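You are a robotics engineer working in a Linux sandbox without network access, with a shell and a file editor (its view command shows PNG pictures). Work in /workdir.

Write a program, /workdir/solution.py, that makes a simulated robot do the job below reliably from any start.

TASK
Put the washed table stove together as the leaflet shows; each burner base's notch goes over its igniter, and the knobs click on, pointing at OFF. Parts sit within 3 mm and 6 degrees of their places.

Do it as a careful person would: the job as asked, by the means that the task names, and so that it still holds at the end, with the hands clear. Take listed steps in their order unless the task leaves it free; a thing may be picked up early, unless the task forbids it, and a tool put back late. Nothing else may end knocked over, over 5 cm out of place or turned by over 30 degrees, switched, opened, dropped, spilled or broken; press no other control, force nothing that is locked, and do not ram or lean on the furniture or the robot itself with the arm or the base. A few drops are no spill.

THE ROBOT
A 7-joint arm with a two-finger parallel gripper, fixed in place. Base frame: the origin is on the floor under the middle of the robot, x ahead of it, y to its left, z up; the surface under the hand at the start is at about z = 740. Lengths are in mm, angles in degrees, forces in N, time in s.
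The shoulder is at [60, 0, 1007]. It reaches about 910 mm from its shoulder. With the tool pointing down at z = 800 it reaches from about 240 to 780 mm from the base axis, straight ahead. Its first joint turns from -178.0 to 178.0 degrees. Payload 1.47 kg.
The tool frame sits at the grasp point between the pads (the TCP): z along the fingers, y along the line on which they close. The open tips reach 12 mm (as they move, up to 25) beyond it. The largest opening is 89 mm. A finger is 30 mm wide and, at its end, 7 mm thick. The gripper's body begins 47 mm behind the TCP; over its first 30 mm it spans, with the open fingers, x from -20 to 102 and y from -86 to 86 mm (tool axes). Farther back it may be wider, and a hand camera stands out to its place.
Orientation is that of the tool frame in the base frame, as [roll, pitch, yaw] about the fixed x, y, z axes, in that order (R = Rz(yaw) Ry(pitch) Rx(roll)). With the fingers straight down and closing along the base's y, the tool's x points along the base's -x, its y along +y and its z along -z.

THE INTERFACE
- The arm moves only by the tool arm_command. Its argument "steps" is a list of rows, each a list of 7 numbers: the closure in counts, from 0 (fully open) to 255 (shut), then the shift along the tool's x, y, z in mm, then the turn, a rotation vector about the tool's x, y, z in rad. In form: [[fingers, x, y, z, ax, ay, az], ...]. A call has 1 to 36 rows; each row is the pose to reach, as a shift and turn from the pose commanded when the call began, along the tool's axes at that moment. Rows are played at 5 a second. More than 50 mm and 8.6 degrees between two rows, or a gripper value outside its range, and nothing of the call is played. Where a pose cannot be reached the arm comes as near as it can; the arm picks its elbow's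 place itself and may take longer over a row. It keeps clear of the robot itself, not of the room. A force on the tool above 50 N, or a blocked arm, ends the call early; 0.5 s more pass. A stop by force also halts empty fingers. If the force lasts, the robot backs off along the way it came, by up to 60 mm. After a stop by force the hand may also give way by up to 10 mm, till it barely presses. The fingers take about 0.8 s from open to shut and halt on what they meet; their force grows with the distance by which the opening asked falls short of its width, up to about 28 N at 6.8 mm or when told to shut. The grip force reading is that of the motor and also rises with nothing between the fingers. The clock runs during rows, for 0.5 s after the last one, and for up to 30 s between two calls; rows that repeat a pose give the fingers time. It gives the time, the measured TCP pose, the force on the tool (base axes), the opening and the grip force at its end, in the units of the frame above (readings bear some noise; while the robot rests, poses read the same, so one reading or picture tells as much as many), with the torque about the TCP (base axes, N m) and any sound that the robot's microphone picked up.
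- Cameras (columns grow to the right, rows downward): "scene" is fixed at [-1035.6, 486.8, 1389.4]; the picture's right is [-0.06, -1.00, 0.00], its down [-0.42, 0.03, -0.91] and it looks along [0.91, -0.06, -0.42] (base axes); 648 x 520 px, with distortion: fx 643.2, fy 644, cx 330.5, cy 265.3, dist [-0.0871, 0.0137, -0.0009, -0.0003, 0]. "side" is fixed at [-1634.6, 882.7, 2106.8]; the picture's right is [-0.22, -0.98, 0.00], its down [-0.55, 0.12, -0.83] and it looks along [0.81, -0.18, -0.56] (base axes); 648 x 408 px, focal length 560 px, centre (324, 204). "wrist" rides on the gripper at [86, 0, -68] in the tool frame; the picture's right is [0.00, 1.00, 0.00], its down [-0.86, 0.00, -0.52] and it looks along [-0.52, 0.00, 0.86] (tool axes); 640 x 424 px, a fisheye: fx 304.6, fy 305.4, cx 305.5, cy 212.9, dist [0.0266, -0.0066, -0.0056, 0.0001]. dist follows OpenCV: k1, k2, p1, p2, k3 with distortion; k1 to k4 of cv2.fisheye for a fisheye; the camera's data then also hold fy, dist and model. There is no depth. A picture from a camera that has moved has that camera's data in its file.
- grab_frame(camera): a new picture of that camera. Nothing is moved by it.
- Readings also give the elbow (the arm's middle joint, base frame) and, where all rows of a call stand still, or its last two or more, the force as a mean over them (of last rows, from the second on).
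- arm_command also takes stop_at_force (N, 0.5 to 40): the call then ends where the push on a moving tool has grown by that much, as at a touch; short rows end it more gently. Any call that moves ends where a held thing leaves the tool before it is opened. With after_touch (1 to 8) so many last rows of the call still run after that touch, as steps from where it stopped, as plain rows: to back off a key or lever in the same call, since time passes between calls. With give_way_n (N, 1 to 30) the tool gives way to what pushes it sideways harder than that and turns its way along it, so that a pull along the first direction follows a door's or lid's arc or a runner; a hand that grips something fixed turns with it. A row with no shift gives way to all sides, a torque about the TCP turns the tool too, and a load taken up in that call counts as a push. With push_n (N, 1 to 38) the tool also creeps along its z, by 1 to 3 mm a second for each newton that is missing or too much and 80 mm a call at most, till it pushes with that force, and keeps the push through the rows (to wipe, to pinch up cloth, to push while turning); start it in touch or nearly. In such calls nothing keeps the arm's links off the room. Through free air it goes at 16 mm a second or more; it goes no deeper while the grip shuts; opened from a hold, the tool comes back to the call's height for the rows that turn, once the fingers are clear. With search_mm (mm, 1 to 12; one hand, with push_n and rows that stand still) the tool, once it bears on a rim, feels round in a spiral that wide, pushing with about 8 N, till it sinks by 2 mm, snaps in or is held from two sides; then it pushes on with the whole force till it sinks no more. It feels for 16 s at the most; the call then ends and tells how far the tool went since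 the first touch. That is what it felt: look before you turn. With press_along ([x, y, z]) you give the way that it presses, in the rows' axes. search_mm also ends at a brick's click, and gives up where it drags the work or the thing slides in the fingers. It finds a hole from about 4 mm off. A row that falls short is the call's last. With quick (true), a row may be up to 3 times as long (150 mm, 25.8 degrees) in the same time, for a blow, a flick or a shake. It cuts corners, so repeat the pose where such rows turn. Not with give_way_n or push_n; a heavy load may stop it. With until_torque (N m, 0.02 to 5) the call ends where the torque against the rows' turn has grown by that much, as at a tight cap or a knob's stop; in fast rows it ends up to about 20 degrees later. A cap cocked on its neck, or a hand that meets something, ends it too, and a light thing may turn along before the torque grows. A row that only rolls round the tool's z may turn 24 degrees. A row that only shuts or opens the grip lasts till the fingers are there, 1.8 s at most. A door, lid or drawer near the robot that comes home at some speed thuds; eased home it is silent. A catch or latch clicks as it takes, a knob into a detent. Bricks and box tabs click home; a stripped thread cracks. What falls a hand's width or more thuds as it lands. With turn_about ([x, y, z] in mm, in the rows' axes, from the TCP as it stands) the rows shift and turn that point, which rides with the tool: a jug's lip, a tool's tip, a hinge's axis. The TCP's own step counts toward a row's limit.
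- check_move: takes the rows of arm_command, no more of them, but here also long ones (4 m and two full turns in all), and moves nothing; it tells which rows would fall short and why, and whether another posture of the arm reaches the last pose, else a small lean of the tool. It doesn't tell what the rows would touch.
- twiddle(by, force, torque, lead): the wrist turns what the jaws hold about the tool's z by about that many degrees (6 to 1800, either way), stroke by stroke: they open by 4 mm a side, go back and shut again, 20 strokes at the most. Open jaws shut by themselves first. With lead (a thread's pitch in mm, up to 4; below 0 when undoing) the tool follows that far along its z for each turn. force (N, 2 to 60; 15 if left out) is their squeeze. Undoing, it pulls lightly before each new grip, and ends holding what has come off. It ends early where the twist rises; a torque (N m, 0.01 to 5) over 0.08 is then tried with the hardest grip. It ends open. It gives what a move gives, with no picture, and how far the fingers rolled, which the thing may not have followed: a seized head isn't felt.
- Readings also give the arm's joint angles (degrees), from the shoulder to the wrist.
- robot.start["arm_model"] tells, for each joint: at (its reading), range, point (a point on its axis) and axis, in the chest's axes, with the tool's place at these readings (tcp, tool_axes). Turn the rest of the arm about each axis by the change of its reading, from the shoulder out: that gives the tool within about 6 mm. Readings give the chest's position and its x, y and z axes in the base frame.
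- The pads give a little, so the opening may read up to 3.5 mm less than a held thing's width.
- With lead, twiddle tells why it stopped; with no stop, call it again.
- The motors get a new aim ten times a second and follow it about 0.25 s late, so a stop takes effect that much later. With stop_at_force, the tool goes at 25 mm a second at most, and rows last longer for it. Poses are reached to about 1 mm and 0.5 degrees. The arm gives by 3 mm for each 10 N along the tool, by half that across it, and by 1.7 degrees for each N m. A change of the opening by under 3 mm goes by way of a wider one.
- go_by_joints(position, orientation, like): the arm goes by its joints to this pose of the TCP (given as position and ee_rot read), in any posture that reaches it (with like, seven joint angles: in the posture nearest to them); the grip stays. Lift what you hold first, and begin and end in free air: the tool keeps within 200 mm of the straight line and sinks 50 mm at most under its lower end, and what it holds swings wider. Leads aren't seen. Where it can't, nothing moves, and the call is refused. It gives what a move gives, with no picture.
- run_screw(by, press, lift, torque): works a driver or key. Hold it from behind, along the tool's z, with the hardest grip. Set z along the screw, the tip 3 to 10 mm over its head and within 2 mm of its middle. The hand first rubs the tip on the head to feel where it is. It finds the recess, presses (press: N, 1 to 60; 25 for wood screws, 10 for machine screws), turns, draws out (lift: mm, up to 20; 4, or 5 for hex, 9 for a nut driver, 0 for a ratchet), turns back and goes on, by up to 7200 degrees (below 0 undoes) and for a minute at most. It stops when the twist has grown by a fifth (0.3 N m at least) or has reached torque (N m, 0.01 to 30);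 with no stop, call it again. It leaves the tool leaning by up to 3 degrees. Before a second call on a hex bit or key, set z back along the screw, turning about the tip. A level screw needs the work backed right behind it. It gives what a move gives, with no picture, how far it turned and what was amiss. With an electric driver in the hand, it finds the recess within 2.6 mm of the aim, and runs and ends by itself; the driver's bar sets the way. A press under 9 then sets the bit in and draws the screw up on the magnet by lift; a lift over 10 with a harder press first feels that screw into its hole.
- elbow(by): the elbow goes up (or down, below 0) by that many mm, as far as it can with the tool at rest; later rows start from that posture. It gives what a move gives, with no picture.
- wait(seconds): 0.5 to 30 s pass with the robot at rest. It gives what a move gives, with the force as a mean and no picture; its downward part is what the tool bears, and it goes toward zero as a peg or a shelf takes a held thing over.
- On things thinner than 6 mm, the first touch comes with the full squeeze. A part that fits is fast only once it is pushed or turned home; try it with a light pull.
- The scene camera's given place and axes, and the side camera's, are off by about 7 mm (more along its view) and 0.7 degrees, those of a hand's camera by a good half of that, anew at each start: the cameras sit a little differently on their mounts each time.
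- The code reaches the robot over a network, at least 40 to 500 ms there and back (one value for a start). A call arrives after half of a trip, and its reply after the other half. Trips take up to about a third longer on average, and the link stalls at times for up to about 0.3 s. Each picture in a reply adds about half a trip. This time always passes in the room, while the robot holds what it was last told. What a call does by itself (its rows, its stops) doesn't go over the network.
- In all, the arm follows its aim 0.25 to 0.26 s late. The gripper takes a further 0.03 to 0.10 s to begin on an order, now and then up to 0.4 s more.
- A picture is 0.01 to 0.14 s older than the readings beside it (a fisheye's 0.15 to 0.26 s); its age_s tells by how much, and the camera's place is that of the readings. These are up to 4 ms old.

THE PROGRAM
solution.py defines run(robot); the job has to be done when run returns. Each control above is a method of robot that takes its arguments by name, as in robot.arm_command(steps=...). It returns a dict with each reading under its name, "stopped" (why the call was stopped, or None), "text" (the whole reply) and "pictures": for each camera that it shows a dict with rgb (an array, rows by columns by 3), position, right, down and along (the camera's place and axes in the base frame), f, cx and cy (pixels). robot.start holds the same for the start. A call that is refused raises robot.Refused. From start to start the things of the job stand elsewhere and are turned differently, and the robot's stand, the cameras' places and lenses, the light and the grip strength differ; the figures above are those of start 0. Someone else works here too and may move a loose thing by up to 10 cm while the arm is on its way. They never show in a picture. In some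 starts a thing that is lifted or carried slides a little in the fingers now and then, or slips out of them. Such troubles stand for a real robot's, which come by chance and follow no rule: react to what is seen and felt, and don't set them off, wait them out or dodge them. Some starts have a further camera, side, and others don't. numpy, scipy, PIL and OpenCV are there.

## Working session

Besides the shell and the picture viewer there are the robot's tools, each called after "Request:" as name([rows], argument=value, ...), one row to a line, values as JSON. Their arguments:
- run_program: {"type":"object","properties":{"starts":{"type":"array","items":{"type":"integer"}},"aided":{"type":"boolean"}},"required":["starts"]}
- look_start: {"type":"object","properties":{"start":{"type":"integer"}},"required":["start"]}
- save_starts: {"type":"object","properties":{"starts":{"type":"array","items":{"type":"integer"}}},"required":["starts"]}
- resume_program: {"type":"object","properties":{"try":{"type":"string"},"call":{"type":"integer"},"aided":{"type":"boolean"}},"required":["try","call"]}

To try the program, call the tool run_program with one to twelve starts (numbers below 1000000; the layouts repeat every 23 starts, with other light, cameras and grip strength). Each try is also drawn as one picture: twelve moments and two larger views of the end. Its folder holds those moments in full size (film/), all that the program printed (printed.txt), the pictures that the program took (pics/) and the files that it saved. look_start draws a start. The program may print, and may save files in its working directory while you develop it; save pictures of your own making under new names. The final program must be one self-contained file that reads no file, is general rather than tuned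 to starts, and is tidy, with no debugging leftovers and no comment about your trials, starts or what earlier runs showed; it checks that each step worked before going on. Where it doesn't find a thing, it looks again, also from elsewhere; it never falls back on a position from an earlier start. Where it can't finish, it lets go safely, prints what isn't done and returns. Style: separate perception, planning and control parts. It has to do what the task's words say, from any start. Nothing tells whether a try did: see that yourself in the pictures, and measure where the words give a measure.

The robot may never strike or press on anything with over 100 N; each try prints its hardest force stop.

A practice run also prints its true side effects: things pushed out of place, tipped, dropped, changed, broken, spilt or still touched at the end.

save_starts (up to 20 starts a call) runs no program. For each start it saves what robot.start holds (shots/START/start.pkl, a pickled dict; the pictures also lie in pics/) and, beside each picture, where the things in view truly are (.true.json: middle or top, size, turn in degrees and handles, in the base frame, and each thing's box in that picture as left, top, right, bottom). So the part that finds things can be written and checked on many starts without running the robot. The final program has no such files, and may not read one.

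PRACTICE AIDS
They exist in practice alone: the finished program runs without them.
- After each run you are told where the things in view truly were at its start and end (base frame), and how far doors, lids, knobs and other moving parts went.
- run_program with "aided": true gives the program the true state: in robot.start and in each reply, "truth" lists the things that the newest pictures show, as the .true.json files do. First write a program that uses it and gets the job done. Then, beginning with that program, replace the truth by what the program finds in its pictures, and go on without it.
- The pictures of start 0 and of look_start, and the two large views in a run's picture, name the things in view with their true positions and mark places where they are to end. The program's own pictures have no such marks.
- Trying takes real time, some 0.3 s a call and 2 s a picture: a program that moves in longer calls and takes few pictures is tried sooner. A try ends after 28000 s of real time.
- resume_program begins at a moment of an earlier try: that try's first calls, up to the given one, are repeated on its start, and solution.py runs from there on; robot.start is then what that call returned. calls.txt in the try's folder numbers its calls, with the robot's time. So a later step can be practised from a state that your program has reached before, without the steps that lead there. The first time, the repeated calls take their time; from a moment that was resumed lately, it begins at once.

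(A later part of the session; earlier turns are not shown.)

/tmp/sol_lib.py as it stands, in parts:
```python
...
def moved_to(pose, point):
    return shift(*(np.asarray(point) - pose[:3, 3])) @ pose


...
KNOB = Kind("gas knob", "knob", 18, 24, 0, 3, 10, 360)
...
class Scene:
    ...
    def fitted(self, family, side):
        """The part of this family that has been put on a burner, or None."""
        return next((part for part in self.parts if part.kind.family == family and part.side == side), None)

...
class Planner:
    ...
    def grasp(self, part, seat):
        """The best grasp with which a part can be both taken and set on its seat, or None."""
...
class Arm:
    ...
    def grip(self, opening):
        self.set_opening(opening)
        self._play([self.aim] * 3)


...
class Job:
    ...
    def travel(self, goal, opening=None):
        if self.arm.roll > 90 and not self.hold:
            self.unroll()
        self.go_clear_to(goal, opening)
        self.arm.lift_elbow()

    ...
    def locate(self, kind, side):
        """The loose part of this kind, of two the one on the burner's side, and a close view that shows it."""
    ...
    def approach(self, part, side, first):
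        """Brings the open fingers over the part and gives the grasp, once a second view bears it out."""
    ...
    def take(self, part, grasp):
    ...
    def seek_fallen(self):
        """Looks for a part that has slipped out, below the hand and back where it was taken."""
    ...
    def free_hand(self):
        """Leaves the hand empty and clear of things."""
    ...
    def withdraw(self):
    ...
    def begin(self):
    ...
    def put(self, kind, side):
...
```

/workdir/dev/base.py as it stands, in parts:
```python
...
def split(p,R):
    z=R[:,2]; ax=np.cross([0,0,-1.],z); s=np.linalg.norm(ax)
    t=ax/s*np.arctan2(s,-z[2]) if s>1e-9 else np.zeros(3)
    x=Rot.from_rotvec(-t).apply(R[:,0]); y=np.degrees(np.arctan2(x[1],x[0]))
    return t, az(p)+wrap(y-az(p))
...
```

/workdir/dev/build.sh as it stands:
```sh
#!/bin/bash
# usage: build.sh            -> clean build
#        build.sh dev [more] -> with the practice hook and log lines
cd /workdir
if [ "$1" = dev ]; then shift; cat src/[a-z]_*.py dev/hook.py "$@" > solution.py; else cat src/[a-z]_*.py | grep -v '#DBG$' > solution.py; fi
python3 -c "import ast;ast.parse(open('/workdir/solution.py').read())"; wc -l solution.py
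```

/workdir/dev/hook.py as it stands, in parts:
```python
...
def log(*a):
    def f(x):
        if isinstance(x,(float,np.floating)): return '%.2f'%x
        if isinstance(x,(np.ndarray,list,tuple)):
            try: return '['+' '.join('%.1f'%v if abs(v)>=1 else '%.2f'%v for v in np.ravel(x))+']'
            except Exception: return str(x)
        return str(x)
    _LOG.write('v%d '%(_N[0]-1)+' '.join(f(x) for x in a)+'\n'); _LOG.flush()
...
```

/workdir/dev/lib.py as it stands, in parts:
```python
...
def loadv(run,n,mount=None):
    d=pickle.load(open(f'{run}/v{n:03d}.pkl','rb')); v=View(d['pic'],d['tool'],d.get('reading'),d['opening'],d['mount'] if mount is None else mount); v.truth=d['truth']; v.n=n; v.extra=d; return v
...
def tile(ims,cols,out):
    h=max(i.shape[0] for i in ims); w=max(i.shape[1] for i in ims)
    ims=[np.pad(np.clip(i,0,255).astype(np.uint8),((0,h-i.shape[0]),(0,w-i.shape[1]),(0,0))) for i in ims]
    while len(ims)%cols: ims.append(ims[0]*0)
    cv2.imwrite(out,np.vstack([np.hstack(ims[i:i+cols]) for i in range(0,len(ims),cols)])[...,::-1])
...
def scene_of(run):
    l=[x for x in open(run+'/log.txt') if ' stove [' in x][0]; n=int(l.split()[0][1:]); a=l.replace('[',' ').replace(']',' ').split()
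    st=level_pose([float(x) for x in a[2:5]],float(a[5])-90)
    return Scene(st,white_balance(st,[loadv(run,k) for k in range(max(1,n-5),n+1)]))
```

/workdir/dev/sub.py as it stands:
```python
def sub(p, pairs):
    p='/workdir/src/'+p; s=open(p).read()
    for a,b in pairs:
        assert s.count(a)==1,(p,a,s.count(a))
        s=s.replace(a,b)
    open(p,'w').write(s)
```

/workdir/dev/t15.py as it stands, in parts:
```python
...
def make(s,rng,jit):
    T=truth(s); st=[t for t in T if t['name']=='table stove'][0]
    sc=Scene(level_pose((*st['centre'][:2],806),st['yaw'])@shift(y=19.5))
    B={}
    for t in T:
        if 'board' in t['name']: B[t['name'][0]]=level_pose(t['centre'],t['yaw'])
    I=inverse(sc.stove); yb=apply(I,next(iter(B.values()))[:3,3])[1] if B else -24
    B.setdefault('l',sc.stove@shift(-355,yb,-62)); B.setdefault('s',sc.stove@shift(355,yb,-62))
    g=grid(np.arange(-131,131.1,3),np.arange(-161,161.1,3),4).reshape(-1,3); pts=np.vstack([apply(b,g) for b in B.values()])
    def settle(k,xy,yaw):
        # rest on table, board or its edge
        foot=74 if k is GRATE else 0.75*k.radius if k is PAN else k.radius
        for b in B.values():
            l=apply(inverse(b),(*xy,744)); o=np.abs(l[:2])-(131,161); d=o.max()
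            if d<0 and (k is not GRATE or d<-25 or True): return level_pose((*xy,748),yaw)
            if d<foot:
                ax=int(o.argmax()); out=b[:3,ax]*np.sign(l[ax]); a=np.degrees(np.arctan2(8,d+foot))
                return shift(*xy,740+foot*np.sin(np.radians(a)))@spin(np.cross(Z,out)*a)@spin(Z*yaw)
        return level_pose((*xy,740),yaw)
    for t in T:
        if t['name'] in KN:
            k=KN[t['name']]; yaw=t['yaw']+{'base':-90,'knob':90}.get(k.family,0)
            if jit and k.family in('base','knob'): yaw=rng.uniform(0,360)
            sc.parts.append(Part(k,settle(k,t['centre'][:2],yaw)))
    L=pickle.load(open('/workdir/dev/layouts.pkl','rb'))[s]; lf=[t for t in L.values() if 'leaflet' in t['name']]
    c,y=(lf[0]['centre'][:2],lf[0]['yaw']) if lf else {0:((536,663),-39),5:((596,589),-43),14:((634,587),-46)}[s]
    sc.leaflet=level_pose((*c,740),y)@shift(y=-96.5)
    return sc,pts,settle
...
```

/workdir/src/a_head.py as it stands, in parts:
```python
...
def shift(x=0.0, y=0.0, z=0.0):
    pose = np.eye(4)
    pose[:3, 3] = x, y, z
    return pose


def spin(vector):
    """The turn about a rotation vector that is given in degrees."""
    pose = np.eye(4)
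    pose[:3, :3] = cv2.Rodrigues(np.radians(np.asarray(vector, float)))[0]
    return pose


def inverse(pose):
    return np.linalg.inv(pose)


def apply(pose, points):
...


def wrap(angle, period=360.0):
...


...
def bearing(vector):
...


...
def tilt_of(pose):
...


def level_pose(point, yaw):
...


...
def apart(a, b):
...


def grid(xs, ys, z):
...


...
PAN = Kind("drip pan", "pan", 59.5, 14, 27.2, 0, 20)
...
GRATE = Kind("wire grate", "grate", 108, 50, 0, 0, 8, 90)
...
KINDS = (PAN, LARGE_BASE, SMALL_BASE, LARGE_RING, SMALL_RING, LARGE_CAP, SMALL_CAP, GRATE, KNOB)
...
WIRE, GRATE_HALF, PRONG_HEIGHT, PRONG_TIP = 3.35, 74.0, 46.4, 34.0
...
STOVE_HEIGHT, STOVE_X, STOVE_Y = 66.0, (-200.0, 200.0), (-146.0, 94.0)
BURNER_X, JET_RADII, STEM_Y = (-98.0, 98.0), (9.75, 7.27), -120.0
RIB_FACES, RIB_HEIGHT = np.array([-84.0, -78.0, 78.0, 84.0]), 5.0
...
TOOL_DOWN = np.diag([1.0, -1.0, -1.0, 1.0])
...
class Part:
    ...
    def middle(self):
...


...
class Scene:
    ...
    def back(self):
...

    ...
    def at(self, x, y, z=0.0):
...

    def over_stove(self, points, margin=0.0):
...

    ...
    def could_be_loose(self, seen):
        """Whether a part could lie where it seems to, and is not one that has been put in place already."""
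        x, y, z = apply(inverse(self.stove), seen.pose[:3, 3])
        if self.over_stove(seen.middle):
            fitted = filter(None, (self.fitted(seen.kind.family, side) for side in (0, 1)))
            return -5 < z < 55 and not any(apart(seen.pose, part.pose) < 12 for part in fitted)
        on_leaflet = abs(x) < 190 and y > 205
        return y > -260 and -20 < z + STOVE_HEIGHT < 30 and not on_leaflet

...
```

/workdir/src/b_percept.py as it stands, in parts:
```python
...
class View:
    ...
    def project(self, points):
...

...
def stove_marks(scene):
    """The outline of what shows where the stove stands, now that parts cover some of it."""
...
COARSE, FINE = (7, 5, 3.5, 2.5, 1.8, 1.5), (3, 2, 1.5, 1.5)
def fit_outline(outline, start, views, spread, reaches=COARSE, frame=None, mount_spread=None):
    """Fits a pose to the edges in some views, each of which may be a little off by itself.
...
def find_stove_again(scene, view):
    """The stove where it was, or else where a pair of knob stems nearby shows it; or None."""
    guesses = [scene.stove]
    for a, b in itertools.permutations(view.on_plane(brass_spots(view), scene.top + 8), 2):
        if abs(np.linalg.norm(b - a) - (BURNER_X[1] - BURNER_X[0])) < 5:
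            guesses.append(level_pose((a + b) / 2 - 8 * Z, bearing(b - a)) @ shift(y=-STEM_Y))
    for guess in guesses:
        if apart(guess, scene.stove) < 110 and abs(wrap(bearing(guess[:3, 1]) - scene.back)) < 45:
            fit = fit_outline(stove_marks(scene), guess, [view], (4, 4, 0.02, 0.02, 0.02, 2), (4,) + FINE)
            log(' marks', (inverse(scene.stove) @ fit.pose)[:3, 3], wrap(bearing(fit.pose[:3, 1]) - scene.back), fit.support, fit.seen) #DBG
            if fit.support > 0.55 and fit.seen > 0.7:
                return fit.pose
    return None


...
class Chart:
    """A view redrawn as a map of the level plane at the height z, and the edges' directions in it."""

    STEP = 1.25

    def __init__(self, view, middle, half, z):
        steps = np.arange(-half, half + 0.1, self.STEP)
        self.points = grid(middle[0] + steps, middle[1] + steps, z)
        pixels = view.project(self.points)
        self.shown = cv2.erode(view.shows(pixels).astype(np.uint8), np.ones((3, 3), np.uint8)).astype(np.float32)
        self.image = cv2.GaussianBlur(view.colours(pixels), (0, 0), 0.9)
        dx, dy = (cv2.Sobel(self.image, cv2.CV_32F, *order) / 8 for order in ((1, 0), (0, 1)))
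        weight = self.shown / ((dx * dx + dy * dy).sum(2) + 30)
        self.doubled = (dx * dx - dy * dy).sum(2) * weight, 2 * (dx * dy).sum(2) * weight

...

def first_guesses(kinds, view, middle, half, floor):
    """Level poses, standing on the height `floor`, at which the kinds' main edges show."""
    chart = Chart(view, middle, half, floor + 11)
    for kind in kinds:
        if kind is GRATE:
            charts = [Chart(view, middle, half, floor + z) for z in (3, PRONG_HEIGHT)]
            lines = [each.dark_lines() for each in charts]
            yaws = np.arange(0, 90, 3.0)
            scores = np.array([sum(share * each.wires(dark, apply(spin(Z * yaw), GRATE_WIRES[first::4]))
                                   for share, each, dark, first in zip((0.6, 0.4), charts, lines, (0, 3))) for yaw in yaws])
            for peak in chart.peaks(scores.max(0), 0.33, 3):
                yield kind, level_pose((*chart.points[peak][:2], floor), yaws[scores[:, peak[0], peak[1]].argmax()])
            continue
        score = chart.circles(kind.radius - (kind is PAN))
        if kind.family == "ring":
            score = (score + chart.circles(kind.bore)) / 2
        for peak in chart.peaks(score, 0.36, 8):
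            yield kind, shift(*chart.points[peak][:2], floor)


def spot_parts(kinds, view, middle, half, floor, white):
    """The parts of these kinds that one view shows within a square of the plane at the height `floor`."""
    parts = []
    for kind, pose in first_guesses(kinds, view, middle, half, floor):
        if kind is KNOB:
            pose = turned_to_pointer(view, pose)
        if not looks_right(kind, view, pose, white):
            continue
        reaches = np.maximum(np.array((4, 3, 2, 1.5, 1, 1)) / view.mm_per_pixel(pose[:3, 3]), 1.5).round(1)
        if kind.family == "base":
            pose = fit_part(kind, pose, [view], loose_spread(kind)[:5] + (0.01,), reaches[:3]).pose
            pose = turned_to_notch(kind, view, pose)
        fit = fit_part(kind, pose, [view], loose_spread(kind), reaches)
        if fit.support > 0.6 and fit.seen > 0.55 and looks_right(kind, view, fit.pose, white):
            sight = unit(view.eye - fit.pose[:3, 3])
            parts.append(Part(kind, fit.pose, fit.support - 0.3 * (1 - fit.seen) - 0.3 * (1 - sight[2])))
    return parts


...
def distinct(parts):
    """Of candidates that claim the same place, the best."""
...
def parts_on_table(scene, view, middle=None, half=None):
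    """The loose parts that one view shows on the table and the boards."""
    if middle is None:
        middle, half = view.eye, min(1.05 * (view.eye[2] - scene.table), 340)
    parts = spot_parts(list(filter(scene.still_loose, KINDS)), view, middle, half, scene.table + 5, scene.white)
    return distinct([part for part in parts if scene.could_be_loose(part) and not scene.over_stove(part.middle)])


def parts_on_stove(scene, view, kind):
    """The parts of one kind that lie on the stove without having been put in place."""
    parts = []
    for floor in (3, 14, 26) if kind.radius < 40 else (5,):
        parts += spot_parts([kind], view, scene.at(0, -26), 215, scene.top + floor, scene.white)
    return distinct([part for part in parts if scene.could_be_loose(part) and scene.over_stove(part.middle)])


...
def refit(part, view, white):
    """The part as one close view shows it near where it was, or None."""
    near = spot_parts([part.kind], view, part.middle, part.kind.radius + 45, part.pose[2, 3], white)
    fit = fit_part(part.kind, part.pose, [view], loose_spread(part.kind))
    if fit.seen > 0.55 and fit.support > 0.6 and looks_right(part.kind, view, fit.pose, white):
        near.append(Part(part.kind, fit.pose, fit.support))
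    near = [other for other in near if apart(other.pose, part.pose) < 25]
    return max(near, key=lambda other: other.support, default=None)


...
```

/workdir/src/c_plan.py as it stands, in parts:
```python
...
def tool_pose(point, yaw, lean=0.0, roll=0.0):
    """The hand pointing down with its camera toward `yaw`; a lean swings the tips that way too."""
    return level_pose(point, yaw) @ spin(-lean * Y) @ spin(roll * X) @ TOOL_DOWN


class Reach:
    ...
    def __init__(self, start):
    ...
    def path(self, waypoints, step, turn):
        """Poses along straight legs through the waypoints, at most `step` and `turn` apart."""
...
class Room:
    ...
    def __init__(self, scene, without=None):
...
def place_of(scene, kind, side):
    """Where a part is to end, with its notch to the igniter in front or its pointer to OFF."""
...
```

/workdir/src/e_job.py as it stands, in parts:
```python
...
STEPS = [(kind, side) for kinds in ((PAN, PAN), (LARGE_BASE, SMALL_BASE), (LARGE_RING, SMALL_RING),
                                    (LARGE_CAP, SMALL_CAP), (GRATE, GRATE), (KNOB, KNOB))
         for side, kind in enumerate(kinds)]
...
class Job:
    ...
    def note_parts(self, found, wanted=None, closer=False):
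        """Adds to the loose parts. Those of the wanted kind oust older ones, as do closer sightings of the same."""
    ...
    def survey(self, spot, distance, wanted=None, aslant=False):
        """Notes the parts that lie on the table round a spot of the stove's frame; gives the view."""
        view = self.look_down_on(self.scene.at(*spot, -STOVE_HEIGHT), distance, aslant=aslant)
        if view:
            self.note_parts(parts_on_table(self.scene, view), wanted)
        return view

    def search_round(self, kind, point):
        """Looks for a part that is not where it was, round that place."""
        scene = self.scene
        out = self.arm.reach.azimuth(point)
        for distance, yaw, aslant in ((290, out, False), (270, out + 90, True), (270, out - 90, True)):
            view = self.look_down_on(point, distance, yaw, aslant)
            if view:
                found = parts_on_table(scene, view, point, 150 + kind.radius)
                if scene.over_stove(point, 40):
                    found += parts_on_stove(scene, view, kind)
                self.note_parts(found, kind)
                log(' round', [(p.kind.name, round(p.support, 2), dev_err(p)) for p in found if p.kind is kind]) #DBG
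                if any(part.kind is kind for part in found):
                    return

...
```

```bash
cd /workdir/dev; cat > /tmp/e.py <<'EOF'
import sys; sys.path.insert(0,'/workdir/dev')
from sub import sub
sub('c_plan.py',[
("return level_pose(point, yaw) @ spin(-lean * Y) @ spin(roll * X) @ TOOL_DOWN","return level_pose(point, yaw) @ spin(roll * X) @ spin(-lean * Y) @ TOOL_DOWN"),
])
sub('b_percept.py',[
('''    for guess in guesses:
        if apart(guess, scene.stove) < 110 and abs(wrap(bearing(guess[:3, 1]) - scene.back)) < 45:
            fit = fit_outline(stove_marks(scene), guess, [view], (4, 4, 0.02, 0.02, 0.02, 2), (4,) + FINE)
            log(' marks', (inverse(scene.stove) @ fit.pose)[:3, 3], wrap(bearing(fit.pose[:3, 1]) - scene.back), fit.support, fit.seen) #DBG
            if fit.support > 0.55 and fit.seen > 0.7:
                return fit.pose
    return None
''','''    fits = [fit_outline(stove_marks(scene), guess, [view], (4, 4, 0.02, 0.02, 0.02, 2), (4,) + FINE) for guess in guesses
            if apart(guess, scene.stove) < 110 and abs(wrap(bearing(guess[:3, 1]) - scene.back)) < 45]
    log(' marks', [((inverse(scene.stove) @ fit.pose)[:2, 3].round(1).tolist(), round(fit.support, 2), round(fit.seen, 2)) for fit in fits].__repr__()) #DBG
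    fits = [fit for fit in fits if fit.support > 0.72 and fit.seen > 0.7]
    if not fits:
        return None
    return max(fits, key=lambda fit: fit.support - 0.02 * min(apart(fit.pose, scene.stove), 5)).pose
'''),
('''    """A view redrawn as a map of the level plane at the height z, and the edges' directions in it."""''',
 '''    """A view redrawn as a map of the plane at the height z of a frame, and the edges' directions in it."""'''),
('''    def __init__(self, view, middle, half, z):
        steps = np.arange(-half, half + 0.1, self.STEP)
        self.points = grid(middle[0] + steps, middle[1] + steps, z)
        pixels = view.project(self.points)
''','''    def __init__(self, view, frame, half, z):
        steps = np.arange(-half, half + 0.1, self.STEP)
        self.points = grid(steps, steps, z)
        pixels = view.project(apply(frame, self.points))
'''),
('''def first_guesses(kinds, view, middle, half, floor):
    """Level poses, standing on the height `floor`, at which the kinds' main edges show."""
    chart = Chart(view, middle, half, floor + 11)
''','''def first_guesses(kinds, view, floor, half):
    """Poses, standing on the plane of the frame `floor`, at which the kinds' main edges show."""
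    chart = Chart(view, floor, half, 11)
'''),
("charts = [Chart(view, middle, half, floor + z) for z in (3, PRONG_HEIGHT)]","charts = [Chart(view, floor, half, z) for z in (3, PRONG_HEIGHT)]"),
("yield kind, level_pose((*chart.points[peak][:2], floor), yaws[scores[:, peak[0], peak[1]].argmax()])",
 "yield kind, floor @ shift(*chart.points[peak][:2]) @ spin(Z * yaws[scores[:, peak[0], peak[1]].argmax()])"),
("yield kind, shift(*chart.points[peak][:2], floor)","yield kind, floor @ shift(*chart.points[peak][:2])"),
('''def spot_parts(kinds, view, middle, half, floor, white):
    """The parts of these kinds that one view shows within a square of the plane at the height `floor`."""
    parts = []
    for kind, pose in first_guesses(kinds, view, middle, half, floor):''',
'''def spot_parts(kinds, view, floor, half, white):
    """The parts of these kinds that one view shows within a square round the origin of the frame `floor`."""
    parts = []
    for kind, pose in first_guesses(kinds, view, floor, half):'''),
("parts = spot_parts(list(filter(scene.still_loose, KINDS)), view, middle, half, scene.table + 5, scene.white)",
 "floor = shift(*middle[:2], scene.table + 5)\n    parts = spot_parts(list(filter(scene.still_loose, KINDS)), view, floor, half, scene.white)"),
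('''    for floor in (3, 14, 26) if kind.radius < 40 else (5,):
        parts += spot_parts([kind], view, scene.at(0, -26), 215, scene.top + floor, scene.white)
    return distinct([part for part in parts if scene.could_be_loose(part) and scene.over_stove(part.middle)])
''','''    for z in (3, 14, 26) if kind.radius < 40 else (5,):
        parts += spot_parts([kind], view, shift(*scene.at(0, -26, z)), 215, scene.white)
    return distinct([part for part in parts if scene.could_be_loose(part) and scene.over_stove(part.middle)])


def parts_leaning(scene, view, kind):
    """The pans or grates that lean from the table onto the stove's left, right or back edge."""
    parts = []
    for (x, y, out), tilt in itertools.product(STOVE_EDGES, (20, 29, 38) if kind in (PAN, GRATE) else ()):
        floor = scene.stove @ level_pose((x, y, 0), out) @ spin(tilt * Y) @ shift(0.5 * kind.radius)
        if apart(floor, view.camera) < 300:
            parts += spot_parts([kind], view, floor, 120 + kind.radius, scene.white)
    return distinct([part for part in parts if scene.could_be_loose(part) and scene.over_stove(part.middle, kind.radius)
                     and tilt_of(part.pose) > 12 and part.support > 0.7])
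'''),
("near = spot_parts([part.kind], view, part.middle, part.kind.radius + 45, part.pose[2, 3], white)",
 "near = spot_parts([part.kind], view, shift(*part.middle[:2], part.pose[2, 3]), part.kind.radius + 45, white)"),
])
sub('a_head.py',[
("BURNER_X, JET_RADII, STEM_Y =","STOVE_EDGES = ((-200, -26, 180), (200, -26, 0), (-100, 94, 90), (100, 94, 90))    # x, y and the way out\nBURNER_X, JET_RADII, STEM_Y ="),
("        return y > -260 and -20 < z + STOVE_HEIGHT < 30 and not on_leaflet",
 "        propped = seen.kind.radius * np.sin(np.radians(tilt_of(seen.pose))) * self.over_stove(seen.middle, seen.kind.radius)\n        return y > -260 and -20 < z + STOVE_HEIGHT < 30 + propped and not on_leaflet"),
])
sub('e_job.py',[
("            self.note_parts(parts_on_table(self.scene, view), wanted)",
 "            self.note_parts(parts_on_table(self.scene, view) + parts_leaning(self.scene, view, wanted), wanted)"),
("found = parts_on_table(scene, view, point, 150 + kind.radius)","found = parts_on_table(scene, view, point, 150 + kind.radius) + parts_leaning(scene, view, kind)"),
])
EOF
python3 /tmp/e.py; cat > t55.py <<'EOF'
from lib import *
run='/workdir/runs/041_start8'; sc=scene_of(run)
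for k,side in STEPS[:8]: sc.parts.append(Part(k,place_of(sc,k,side),side=side))
v=loadv(run,120); v.scene=sc; sc.stove=find_stove_again(sc,v); print(sc.stove[:3,3],sc.back)
for n in list(range(70,90))+[114,118]:
    v=loadv(run,n); v.scene=sc; t0=time.time(); F=parts_leaning(sc,v,GRATE)
    print(n,'%.1fs'%(time.time()-t0),[(p.middle.round(1),round(tilt_of(p.pose)),round(p.support,2)) for p in F], [(t['centre'],t['tilt']) for t in v.truth if t['name']=='wire grate' and t['tilt']>10])
EOF
python3 t55.py
```

```text
[ 445.89 -418.99  806.1 ] -43.220588695494705
70 5.2s [(array([ 661.5, -256.6,  809. ]), 22, np.float64(0.84))] [([658.0, -260.0, 801.0], 23)]
71 5.3s [(array([ 656.6, -259.8,  801.2]), 23, np.float64(0.85))] [([658.0, -260.0, 801.0], 23)]
72 10.2s [] [([658.0, -260.0, 801.0], 23)]
73 9.9s [(array([ 655.3, -257.8,  805.5]), 20, np.float64(0.75))] [([658.0, -260.0, 801.0], 23)]
74 5.1s [] [([658.0, -260.0, 801.0], 23)]
75 9.8s [] [([658.0, -260.0, 801.0], 23)]
76 4.9s [] [([658.0, -260.0, 801.0], 23)]
77 9.9s [] [([658.0, -260.0, 801.0], 23)]
78 14.9s [] [([658.0, -260.0, 801.0], 23)]
79 15.0s [] [([658.0, -260.0, 801.0], 23)]
80 5.3s [] [([658.0, -260.0, 801.0], 23)]
81 10.5s [(array([ 657.6, -258.3,  806.9]), 21, np.float64(0.78))] [([658.0, -260.0, 801.0], 23)]
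82 10.4s [] [([658.0, -260.0, 801.0], 23)]
83 0.0s [] [([658.0, -260.0, 801.0], 23)]
84 5.2s [] [([658.0, -260.0, 801.0], 23)]
85 5.1s [] [([658.0, -260.0, 801.0], 23)]
86 20.6s [] [([658.0, -260.0, 801.0], 23)]
87 5.0s [] [([658.0, -260.0, 801.0], 23)]
88 5.0s [] [([658.0, -260.0, 801.0], 23)]
89 5.0s [] [([658.0, -260.0, 801.0], 23)]
114 15.4s [] [([658.0, -260.0, 801.0], 23)]
118 15.5s [] [([662.0, -268.0, 801.0], 23)]
```

```bash
cd /workdir; sed -i 's/if apart(floor, view.camera) < 300:/if apart(floor, view.camera) < 250:/' src/b_percept.py; cat > dev/x_drop.py <<'EOF'

def _truth(kind, near):
    c=[t for t in _TRUTH[0] or [] if t['name']==kind.name]
    return min(c,key=lambda t:np.linalg.norm(np.array(t['centre'][:2])-near[:2])) if c else None
def run(robot):
    job=Job(robot); arm=job.arm; job.begin(); sc=job.scene
    rng=np.random.default_rng(int(abs(sc.stove[0,3])))
    for kind,side in ((PAN,0),(PAN,1),(GRATE,0),(GRATE,1)):
        for rep in range(3):
            try:
                old=sc.fitted(kind.family,side)
                if old: old.side=None
                part,view=job.locate(kind,side); job.planner.tried.clear(); job.take(part,job.approach(part,side,view)); job.missed.clear()
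                h=job.hold; x=(200+rng.uniform(-0.1,0.7)*kind.radius)*(2*side-1); y=rng.uniform(-40,60)
                pose=moved_to(part.pose,sc.at(x,y,rng.uniform(30,60)))
                job.travel(pose@h.hand); arm.grip(30); job.seek_fallen()
                t=_truth(kind,sc.at(x,y)); print(kind.name,side,'dropped at %.0f %.0f ->'%(x,y),t and (apply(inverse(sc.stove),t['centre']).round(),t['tilt']))
                log('DROPPED',t and t['tilt'])
                if t and t['tilt']>100: break
            except (Trouble,Stuck) as e:
                print(' setup:',str(e)[:60]); job.free_hand(); job.missed.clear(); break
            ok=False
            for attempt in range(4):
                try:
                    job.put(kind,side); ok=True; break
                except Trouble as e:
                    print('  trouble:',str(e)[:60]); job.free_hand()
                except Stuck as e:
                    print('  stuck:',e); job.missed.clear(); break
            print('  recovered' if ok else '  FAILED', arm.reading['time_s'])
            if not ok: break
    job.withdraw()
EOF
dev/build.sh dev dev/x_drop.py
```

```text
2191 solution.py
```

Request:
run_program(starts=[1,13], aided=true)

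```text
start 1: the program ran to its end; ended at 1156 s after 372 calls; force stops 0; side effects: none; picture: runs/042_start1/film.png
truly, at the start (base frame, mm): table stove middle [367.0, 396.0, 783.0], turned -45.0 degrees; drip pan middle [-10.0, 564.0, 755.0], turned 48.0 degrees; large burner base middle [146.0, 536.0, 756.0], turned -69.0 degrees; large flame ring middle [205.0, 597.0, 754.0], turned -44.0 degrees; large burner cap middle [264.0, 657.0, 755.0], turned -44.0 degrees; wire grate middle [130.0, 722.0, 773.0], turned -44.0 degrees; drip pan middle [551.0, 13.0, 755.0], turned -120.0 degrees; small burner base middle [512.0, 166.0, 756.0], turned -20.0 degrees; small flame ring middle [600.0, 276.0, 754.0], turned 97.0 degrees; small burner cap middle [726.0, 345.0, 747.0], turned 45.0 degrees; wire grate middle [787.0, 148.0, 771.0], turned -71.0 degrees; gas knob middle [73.0, 472.0, 760.0], turned 142.0 degrees; gas knob middle [291.0, 230.0, 752.0], turned -74.0 degrees; large burner board middle [109.0, 636.0, 744.0], turned -44.0 degrees
truly, at the end (base frame, mm): table stove middle [368.0, 394.0, 783.0], turned -45.0 degrees; drip pan middle [31.0, 563.0, 755.0], turned 47.0 degrees; large burner base middle [146.0, 537.0, 756.0], turned -69.0 degrees; large flame ring middle [205.0, 597.0, 754.0], turned -44.0 degrees; large burner cap middle [262.0, 643.0, 755.0], turned -93.0 degrees; wire grate middle [311.0, 477.0, 831.0], turned -45.0 degrees; drip pan middle [450.0, 339.0, 813.0], turned -84.0 degrees; small burner base middle [512.0, 160.0, 756.0], turned -23.0 degrees; small flame ring middle [600.0, 276.0, 754.0], turned 97.0 degrees; small burner cap middle [726.0, 345.0, 747.0], turned 45.0 degrees; wire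 grate middle [562.0, 285.0, 815.0], turned -72.0 degrees; gas knob middle [73.0, 472.0, 760.0], turned 142.0 degrees; gas knob middle [291.0, 230.0, 752.0], turned -74.0 degrees; table stove leaflet middle [593.0, 609.0, 873.0], turned -32.0 degrees; large burner board middle [109.0, 636.0, 744.0], turned -44.0 degrees; small burner board middle [612.0, 129.0, 744.0], turned -45.0 degrees
 setup: the arm was stopped in row 8: the held thing left the tool; 
drip pan 1 dropped at 213 -36 -> (array([223., -31., -12.]), 46)
  recovered 181.7
drip pan 1 dropped at 195 27 -> (array([273.,  12., -44.]), 8)
  recovered 245.2
drip pan 1 dropped at 232 56 -> (array([268.,  54., -42.]), 9)
  recovered 305.8
wire grate 0 dropped at -258 7 -> (array([-262.,    4.,   -3.]), 25)
  recovered 382.3
wire grate 0 dropped at -217 49 -> (array([-248.,   55.,   -1.]), 23)
  recovered 534.5
wire grate 0 dropped at -244 10 -> (array([-329.,    9.,  -25.]), 7)
  recovered 627.2
wire grate 1 dropped at 217 42 -> (array([217.,  41.,   9.]), 25)
  stuck: the right wire grate was not found
  FAILED 1152.1

start 13: the program ran to its end; ended at 3189 s after 862 calls; force stops 0; side effects: none; picture: runs/042_start13/film.png
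truly, at the start (base frame, mm): table stove middle [539.0, 120.0, 783.0], turned -90.0 degrees; drip pan middle [441.0, 515.0, 755.0], turned -90.0 degrees; large burner base middle [490.0, 379.0, 756.0], turned -115.0 degrees; large flame ring middle [575.0, 379.0, 754.0], turned -90.0 degrees; large burner cap middle [659.0, 379.0, 755.0], turned -90.0 degrees; wire grate middle [611.0, 520.0, 773.0], turned -90.0 degrees; drip pan middle [522.0, -353.0, 755.0], turned 86.0 degrees; small burner base middle [522.0, -146.0, 756.0], turned -19.0 degrees; small flame ring middle [408.0, -172.0, 754.0], turned -174.0 degrees; small burner cap middle [659.0, -139.0, 755.0], turned -90.0 degrees; wire grate middle [702.0, -278.0, 772.0], turned 65.0 degrees; gas knob middle [354.0, 374.0, 752.0], turned -154.0 degrees; gas knob middle [372.0, -31.0, 752.0], turned -170.0 degrees; small burner board middle [535.0, -235.0, 744.0], turned -90.0 degrees; table stove leaflet middle [848.0, 99.0, 873.0], turned -81.0 degrees
truly, at the end (base frame, mm): table stove middle [539.0, 120.0, 783.0], turned -90.0 degrees; drip pan middle [490.0, 378.0, 758.0], turned 75.0 degrees; large burner base middle [479.0, 412.0, 756.0], turned -114.0 degrees; large flame ring middle [575.0, 406.0, 754.0], turned -91.0 degrees; large burner cap middle [710.0, 433.0, 751.0], turned -81.0 degrees; wire grate middle [635.0, 372.0, 801.0], turned -126.0 degrees; drip pan middle [557.0, 218.0, 813.0], turned 85.0 degrees; small burner base middle [522.0, -146.0, 756.0], turned -19.0 degrees; small flame ring middle [408.0, -172.0, 754.0], turned -174.0 degrees; small burner cap middle [656.0, -125.0, 755.0], turned -95.0 degrees; wire grate middle [558.0, 22.0, 831.0], turned 0.0 degrees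; gas knob middle [354.0, 374.0, 752.0], turned -154.0 degrees; gas knob middle [372.0, -31.0, 752.0], turned -170.0 degrees; table stove leaflet middle [848.0, 99.0, 873.0], turned -81.0 degrees; small burner board middle [535.0, -235.0, 744.0], turned -90.0 degrees; large burner board middle [535.0, 496.0, 744.0], turned -90.0 degrees
drip pan 0 dropped at -225 -24 -> (array([-264.,  -15.,  -36.]), 3)
  recovered 290.1
drip pan 0 dropped at -201 -11 -> (array([-238.,  -10.,  -12.]), 27)
  recovered 366.5
drip pan 0 dropped at -204 53 -> (array([-230.,   51.,   -5.]), 22)
  trouble: it has slipped out
  recovered 622.7
 setup: the right drip pan was not found
wire grate 0 dropped at -202 53 -> (array([-405.,  -15.,  -33.]), 0)
  recovered 1106.3
wire grate 0 dropped at -201 24 -> (array([-221.,   49.,   10.]), 26)
  trouble: it is not seated
  trouble: it is not seated
  trouble: it is not seated
  trouble: it is not seated
  FAILED 2248.0
wire grate 1 dropped at 198 -15 -> (array([275., -18.,  -5.]), 23)
  recovered 2880.3
wire grate 1 dropped at 216 26 -> (array([273.,  30.,  -5.]), 23)
  recovered 3076.6
wire grate 1 dropped at 264 -31 -> (array([286., -32., -33.]), 0)
  recovered 3186.0
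```

```bash
cd /workdir/runs; awk '/DROPPED/{n++} n==7' 042_start1/log.txt | cut -c1-170 | head -24; grep -B8 "DROPPED" 042_start1/log.txt | tail -9 | cut -c1-200; echo; awk '/DROPPED/{n++} n==5' 042_start13/log.txt | cut -c1-170 | head -60; grep -n -B6 "DROPPED" 042_start13/log.txt | sed -n '33,48p' | cut -c1-200
```

```text
v97 DROPPED 25
v97  known []
v97  EVERYWHERE
v110  elbow 41.20
v117  elbow 73.60
v132  elbow 49.70
v92  second err(-1.5 1.5 1.5 y0 t3.3/3) 0.88 1.00 z 7.19 cost 0.60 16 wind -40.04
v92  shut 6.80 [-0.64 0.43 0.06] [0.09 0.21 0.20]
v93  closed rel(0.08 0.85 0.81 | -0.2 -0.2 0.0 s0.90 v0.65)
v93  lost at [217.5 39.7 58.9] from [469.7 103.1 -58.8]
v94  round []
v95  round []
v96  round []
v97  round []
v97 DROPPED 25

v183 DROPPED 26
v183  known [([700.0, -277.0, 748.0], 0.97)]
v183  EVERYWHERE
v223  first err(0.8 1.9 -6.3 y-0 t2.3/4) 0.93
v224  second err(0.5 1.5 -3.7 y-1 t2.1/4) 0.63 1.00 z 3.17 cost 0.00 16 wind 45.85
v225  second err(-0.0 1.4 -3.3 y-0 t1.8/4) 0.47 1.00 z 3.58 cost 0.00 16 wind 45.74
v225  shut 6.30 [-0.60 0.19 0.42] [0.18 -0.15 0.12]
v226  closed rel(-0.51 0.02 -0.45 | 0.1 0.5 -0.2 s0.67 v0.62)
v227  hover rel(-0.78 -0.52 -3.64 | 0.5 -3.2 0.1 s0.83 v0.62) 6.30
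v227  down [-0.16 -0.45 5.7] [-1.0 -0.60 -0.50] {}
v227  wiggled [-0.84 0.62 3.8]
v227  wiggled [-1.1 0.08 3.6]
v227  wiggled [-1.4 -0.29 2.1]
v229  check False [1.5 0.39 5.1] 2.64 0.06 0.91 err(-0.2 0.7 0.2 y0 t2.6/3)
v230  check False [1.6 0.38 5.1] 2.65 0.06 0.83 err(-0.1 0.7 0.2 y0 t2.6/3)
v231  marks [([0.2, -0.3], np.float64(0.95), np.float64(0.94)), ([0.7, 36.6], np.float64(0.24), np.float64(0.64)), ([-26.1, 40.0], np.float64(0.18), np.float64(0.64)), ([
v231  known [([559.0, 220.0, 811.0], 0.93)]
v232  first err(-0.1 1.0 0.4 y0 t2.8/3) 0.96
v233  second err(-0.2 0.9 0.2 y0 t2.8/3) 0.89 1.00 z 71.16 cost 0.00 16 wind -73.68
v233  shut 6.90 [1.1 0.53 0.03] [-0.33 -0.01 -0.07]
v234  closed rel(0.19 0.28 0.15 | 0.0 -0.1 -0.1 s0.76 v0.62)
v235  hover rel(0.01 0.18 0.26 | -0.1 -0.0 0.0 s0.96 v0.62) 6.90
v235  down [0.60 -1.2 8.3] [0.50 0.20 -1.2] {}
v235  wiggled [0.49 -0.76 3.2]
v235  wiggled [0.17 -0.77 2.3]
v235  wiggled [-0.04 -0.61 2.5]
v235  feel .0]]
v237  check False [1.0 2.6 4.9] 2.57 0.80 0.92 err(0.3 1.0 -0.0 y-0 t2.6/3)
v238  check False [1.2 2.6 5.0] 2.60 0.78 0.85 err(0.4 1.0 0.1 y-0 t2.6/3)
v239  marks [([0.3, 0.1], np.float64(0.95), np.float64(0.93)), ([-11.6, 107.1], np.float64(0.24), np.float64(0.28)), ([-36.3, 29.7], np.float64(0.14), np.float64(0.64)), 
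v239  known [([559.0, 222.0, 811.0], 0.96)]
v240  first err(0.1 1.0 0.1 y-0 t2.8/3) 0.91
v241  second err(0.1 1.1 0.0 y-0 t2.7/3) 0.90 1.00 z 70.95 cost 0.00 16 wind 116.94
v241  shut 6.90 [-0.59 -0.45 -0.40] [-0.02 -0.03 -0.02]
v242  closed rel(-0.19 -0.06 -0.19 | -0.1 0.1 0.1 s0.93 v0.62)
v243  hover rel(1.77 -0.09 10.03 | 0.4 2.4 0.3 s0.64 v0.64) 6.90
v243  down [0.49 0.92 6.9] [-0.80 -0.70 -1.2] {}
v243  wiggled [-0.39 -0.20 6.1]
v243  wiggled [-0.24 -0.10 6.2]
v243  wiggled [0.08 -0.12 6.1]
v243  feel .0]]
v244  hover rel(-0.26 -0.30 0.69 | 0.4 2.2 -0.2 s0.86 v0.64) 6.90
v244  down [1.8 0.15 8.2] [0.40 1.2 -0.30] {}
v244  wiggled [1.0 0.53 3.7]
v244  wiggled [1.2 0.46 3.2]
v244  wiggled [1.1 0.03 3.2]
v244  feel 0001, 1.0]]
v245  hover rel(1.20 -0.14 -2.68 | 0.0 2.4 0.0 s0.92 v0.64) 6.80
v245  down [-0.84 0.30 7.4] [-0.40 0.60 -2.7] {}
v245  wiggled [-0.83 0.65 2.7]
v245  wiggled [-0.81 0.27 2.6]
v245  wiggled [-0.54 -0.30 2.4]
v245  feel 0001, 1.0]]
v247  check False [0.35 2.9 4.8] 2.61 -0.70 0.89 err(0.6 1.3 -0.2 y0 t2.6/3)
v248  check False [0.43 2.9 4.9] 2.62 -0.71 0.84 err(0.6 1.3 -0.0 y0 t2.6/3)
v249  marks [([0.2, -0.1], np.float64(0.97), np.float64(0.94)), ([-0.3, 35.9], np.float64(0.23), np.float64(0.64)), ([-26.7, 39.1], np.float64(0.16), np.float64(0.64)), (
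v249  known [([558.0, 222.0, 811.0], 0.91)]
v250  first err(0.5 1.0 -0.0 y0 t2.7/3) 0.93
v251  second err(0.6 1.2 -0.0 y0 t2.6/3) 0.93 1.00 z 70.87 cost 1.00 16 wind 18.78
v251  shut 6.50 [1.1 -0.40 -0.06] [0.25 -0.11 0.05]
126-v178  round []
127-v179  round []
128-v180  round []
129-v181  round []
130-v182  round []
131-v183  round []
132:v183 DROPPED 26
--
221-v302  round [('wire grate', np.float64(0.88), 'err(0.2 0.6 -0.0 y0 t22.9/23)')]
222-v302  elbow 44.40
223-v303  round []
224-v303  elbow 49.80
225-v304  round []
226-v305  round []
227:v305 DROPPED 23
--
```

```bash
cd /workdir/dev; cat > t56.py <<'EOF'
from lib import *
import sol_lib
ims=[]
for run,ns in (('/workdir/runs/042_start1',(94,95,96)),('/workdir/runs/042_start13',(178,179,180))):
    sc=scene_of(run)
    for n in ns:
        v=loadv(run,n); v.scene=sc; ims.append(cv2.resize(v.image,None,fx=0.75,fy=0.75,interpolation=cv2.INTER_AREA))
        t=[t for t in v.truth if t['name']=='wire grate' and t['tilt']>10][0]; l=apply(inverse(sc.stove),t['centre']); sg=np.sign(l[0])
        res=[]
        for out,tilt,dz in itertools.product((0,25,50),(25,),(0,-12)):
            o=out if sg>0 else 180-out
            floor=sc.stove@level_pose((200*sg,40,dz),o)@spin(tilt*Y)
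            for p in spot_parts([GRATE],v,floor,170,sc.white):
                nn=sc.stove[:3,:3].T@p.pose[:3,2]
                res.append((out,dz,round(float(p.support),2),(p.middle-t['centre']).round().tolist(),round(tilt_of(p.pose)),round(bearing(nn))))
        print(n,l,res)
tile(ims,3,'/tmp/a.png')
EOF
python3 t56.py
```

```text
94 [217.17  41.42   8.7 ] [(25, -12, 0.87, [-1.0, 1.0, 0.0], 25, 20), (50, -12, 0.6, [2.0, 8.0, 1.0], 26, 36)]
95 [217.17  41.42   8.7 ] [(25, -12, 0.93, [-1.0, 0.0, 0.0], 25, 20)]
96 [217.17  41.42   8.7 ] [(0, -12, 0.56, [-2.0, -1.0, -2.0], 26, 12), (25, 0, 0.63, [1.0, -2.0, 1.0], 27, 20), (25, -12, 0.78, [-1.0, 0.0, 0.0], 25, 20)]
178 [-220.59   49.4     9.9 ] [(25, 0, 0.67, [2.0, -0.0, -2.0], 25, 144), (50, -12, 0.69, [4.0, -1.0, -4.0], 26, 134)]
179 [-220.59   49.4     9.9 ] [(50, 0, 0.83, [1.0, 0.0, 1.0], 26, 139), (50, -12, 0.83, [1.0, 0.0, 1.0], 26, 139)]
180 [-220.59   49.4     9.9 ] [(25, -12, 0.58, [2.0, 0.0, -0.0], 25, 148), (50, -12, 0.78, [0.0, 1.0, -0.0], 26, 138)]
```

View /tmp/a.png

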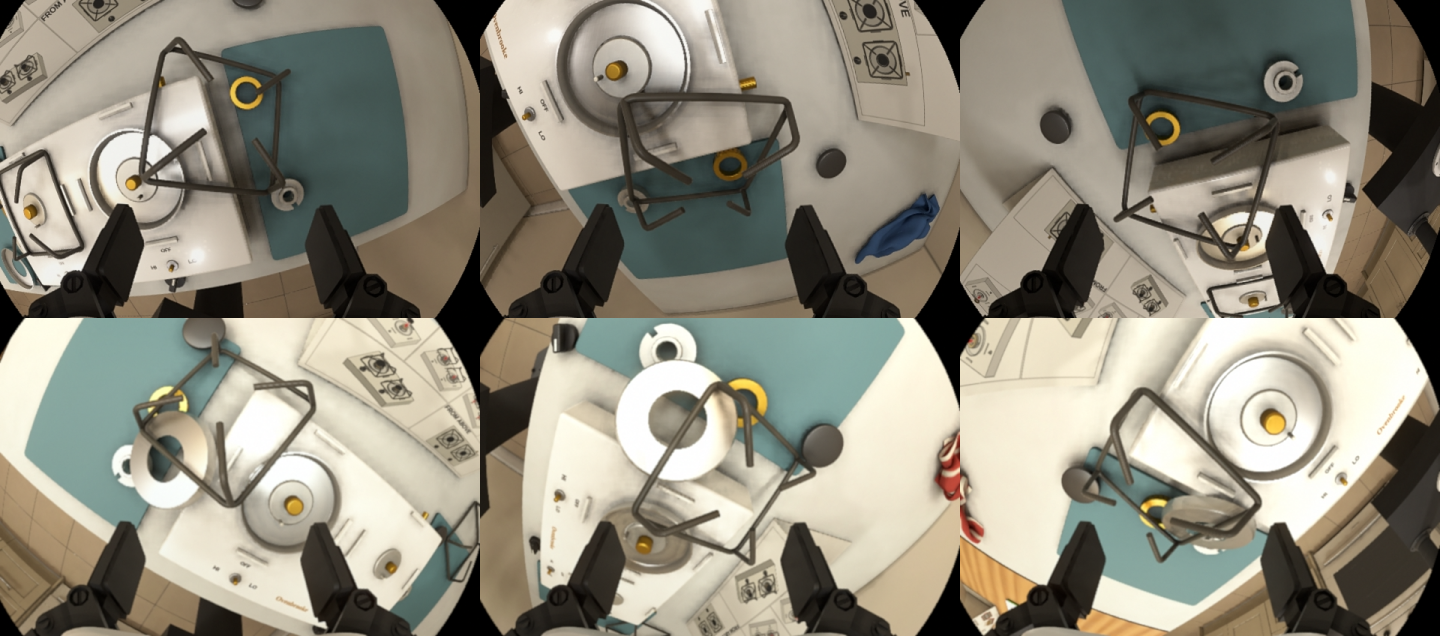

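```bash
cd /workdir/dev; cat > /tmp/e.py <<'EOF'
import sys; sys.path.insert(0,'/workdir/dev')
from sub import sub
sub('a_head.py',[
("STOVE_EDGES = ((-200, -26, 180), (200, -26, 0), (-100, 94, 90), (100, 94, 90))    # x, y and the way out\n",""),
])
sub('b_percept.py',[
('''    """The pans or grates that lean from the table onto the stove's left, right or back edge."""
    parts = []
    for (x, y, out), tilt in itertools.product(STOVE_EDGES, (20, 29, 38) if kind in (PAN, GRATE) else ()):
        floor = scene.stove @ level_pose((x, y, 0), out) @ spin(tilt * Y) @ shift(0.5 * kind.radius)
''','''    """The pans or grates that lean from the table onto one of the stove's sides or back corners, or its back."""
    rests = ((200, -26, 0, 90), (200, 40, -12, 66), (200, 40, -6, 42), (100, 94, 0, 0))
    tilts = {PAN: (22, 33, 44), GRATE: (24,)}.get(kind, ())
    parts = []
    for (x, y, z, turn), side, tilt in itertools.product(rests, (-1, 1), tilts):
        floor = scene.stove @ level_pose((side * x, y, z), 90 - side * turn) @ spin(tilt * Y) @ shift(0.4 * kind.radius)
'''),
("parts += spot_parts([kind], view, floor, 120 + kind.radius, scene.white)","parts += spot_parts([kind], view, floor, 90 + kind.radius, scene.white)"),
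])
EOF
python3 /tmp/e.py; cat > t57.py <<'EOF'
from lib import *
for run in ('/workdir/runs/042_start1','/workdir/runs/042_start13'):
    sc=scene_of(run); L=open(run+'/log.txt').read().split('\n')
    for i,l in enumerate(L):
        if 'DROPPED' in l and int(l.split()[-1])>12:
            last=int(l.split()[0][1:]); first=int([x for x in L[:i] if 'lost at' in x][-1].split()[0][1:])+1
            out=[]; t0=time.time()
            for n in range(first,min(last,first+2)+1):
                v=loadv(run,n); v.scene=sc
                for kind in (PAN,GRATE):
                    T=[t for t in v.truth if t['name']==kind.name]
                    for p in parts_leaning(sc,v,kind):
                        t=min(T,key=lambda t:np.linalg.norm(p.middle-t['centre']))
                        out.append('%d %s s%.2f e%.0f t%.0f/%d'%(n,kind.family,p.support,np.linalg.norm(p.middle-t['centre']),tilt_of(p.pose),t['tilt']))
            print(run[-2:],l,first,'%.0fs'%(time.time()-t0),out,flush=True)
EOF
python3 t57.py
```

```text
t1 v23 DROPPED 46 20 22s ['20 pan s0.81 e2 t46/46', '22 pan s0.94 e1 t46/46']
t1 v59 DROPPED 25 58 13s ['58 grate s0.86 e1 t25/25', '59 grate s0.85 e2 t25/25']
t1 v73 DROPPED 23 69 23s ['69 grate s0.89 e1 t23/23', '70 grate s0.94 e2 t23/23', '71 grate s0.82 e3 t22/23']
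t1 v97 DROPPED 25 94 24s ['94 grate s0.87 e1 t25/25', '95 grate s0.93 e1 t25/25', '96 grate s0.78 e1 t25/25']
13 v51 DROPPED 27 49 24s ['49 pan s0.72 e1 t25/27', '51 pan s0.84 e1 t28/27']
13 v67 DROPPED 22 62 25s []
13 v183 DROPPED 26 178 27s ['178 grate s0.78 e1 t26/26', '179 grate s0.83 e1 t26/26', '180 grate s0.78 e1 t26/26']
13 v305 DROPPED 23 302 30s ['302 grate s0.87 e1 t23/23', '303 grate s0.74 e4 t23/23']
13 v320 DROPPED 23 315 25s ['315 grate s0.75 e1 t23/23', '317 grate s0.80 e1 t23/23']
```

```bash
cd /workdir; cat > dev/x_steep2.py <<'EOF'

_ogf=grasps_for
_WANT=[None]
def grasps_for(kind):
    gs=_ogf(kind)
    if kind is GRATE:
        rolls = (0, 10, -10, 20, -20)
        keys=list(itertools.product((45, 135, 225, 315), (180, 0), rolls + (30, 40), rolls))
        for g,k in zip(gs,keys):
            g.key=k; g.cost=0 if (k[1],k[2],abs(k[3]))==_WANT[0] else 20+g.cost
    else:
        for g in gs:
            t=tilt_of(g.hand@TOOL_DOWN); g.key=round(t); g.cost=g.cost-8 if t>30 else 20+g.cost
    return gs
_otake=Job.take
def _take(self,part,grasp):
    print('take',part.kind.name,grasp.key,'width',grasp.width); _otake(self,part,grasp)
Job.take=_take
def run(robot):
    job=Job(robot); arm=job.arm; job.begin(); sc=job.scene
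    W=[(180,40,20),(180,30,20),(180,20,20),(180,40,0),(0,30,10),(0,40,0)]
    todo=[(GRATE,i%2,w) for i,w in enumerate(W)]+[(KNOB,0,None),(KNOB,1,None)]
    for kind,side,w in todo:
        _WANT[0]=w; old=sc.fitted(kind.family,side)
        if old: old.side=None
        job.planner.tried.clear()
        for attempt in range(3):
            try:
                log('==',kind.name,side,w); job.put(kind,side); print('  ok'); break
            except Trouble as e:
                print('  trouble:',str(e)[:60]); job.free_hand()
            except Stuck as e:
                print('  stuck:',e); job.missed.clear(); break
    job.withdraw()
EOF
dev/build.sh dev dev/x_steep2.py
```

```text
2194 solution.py
```

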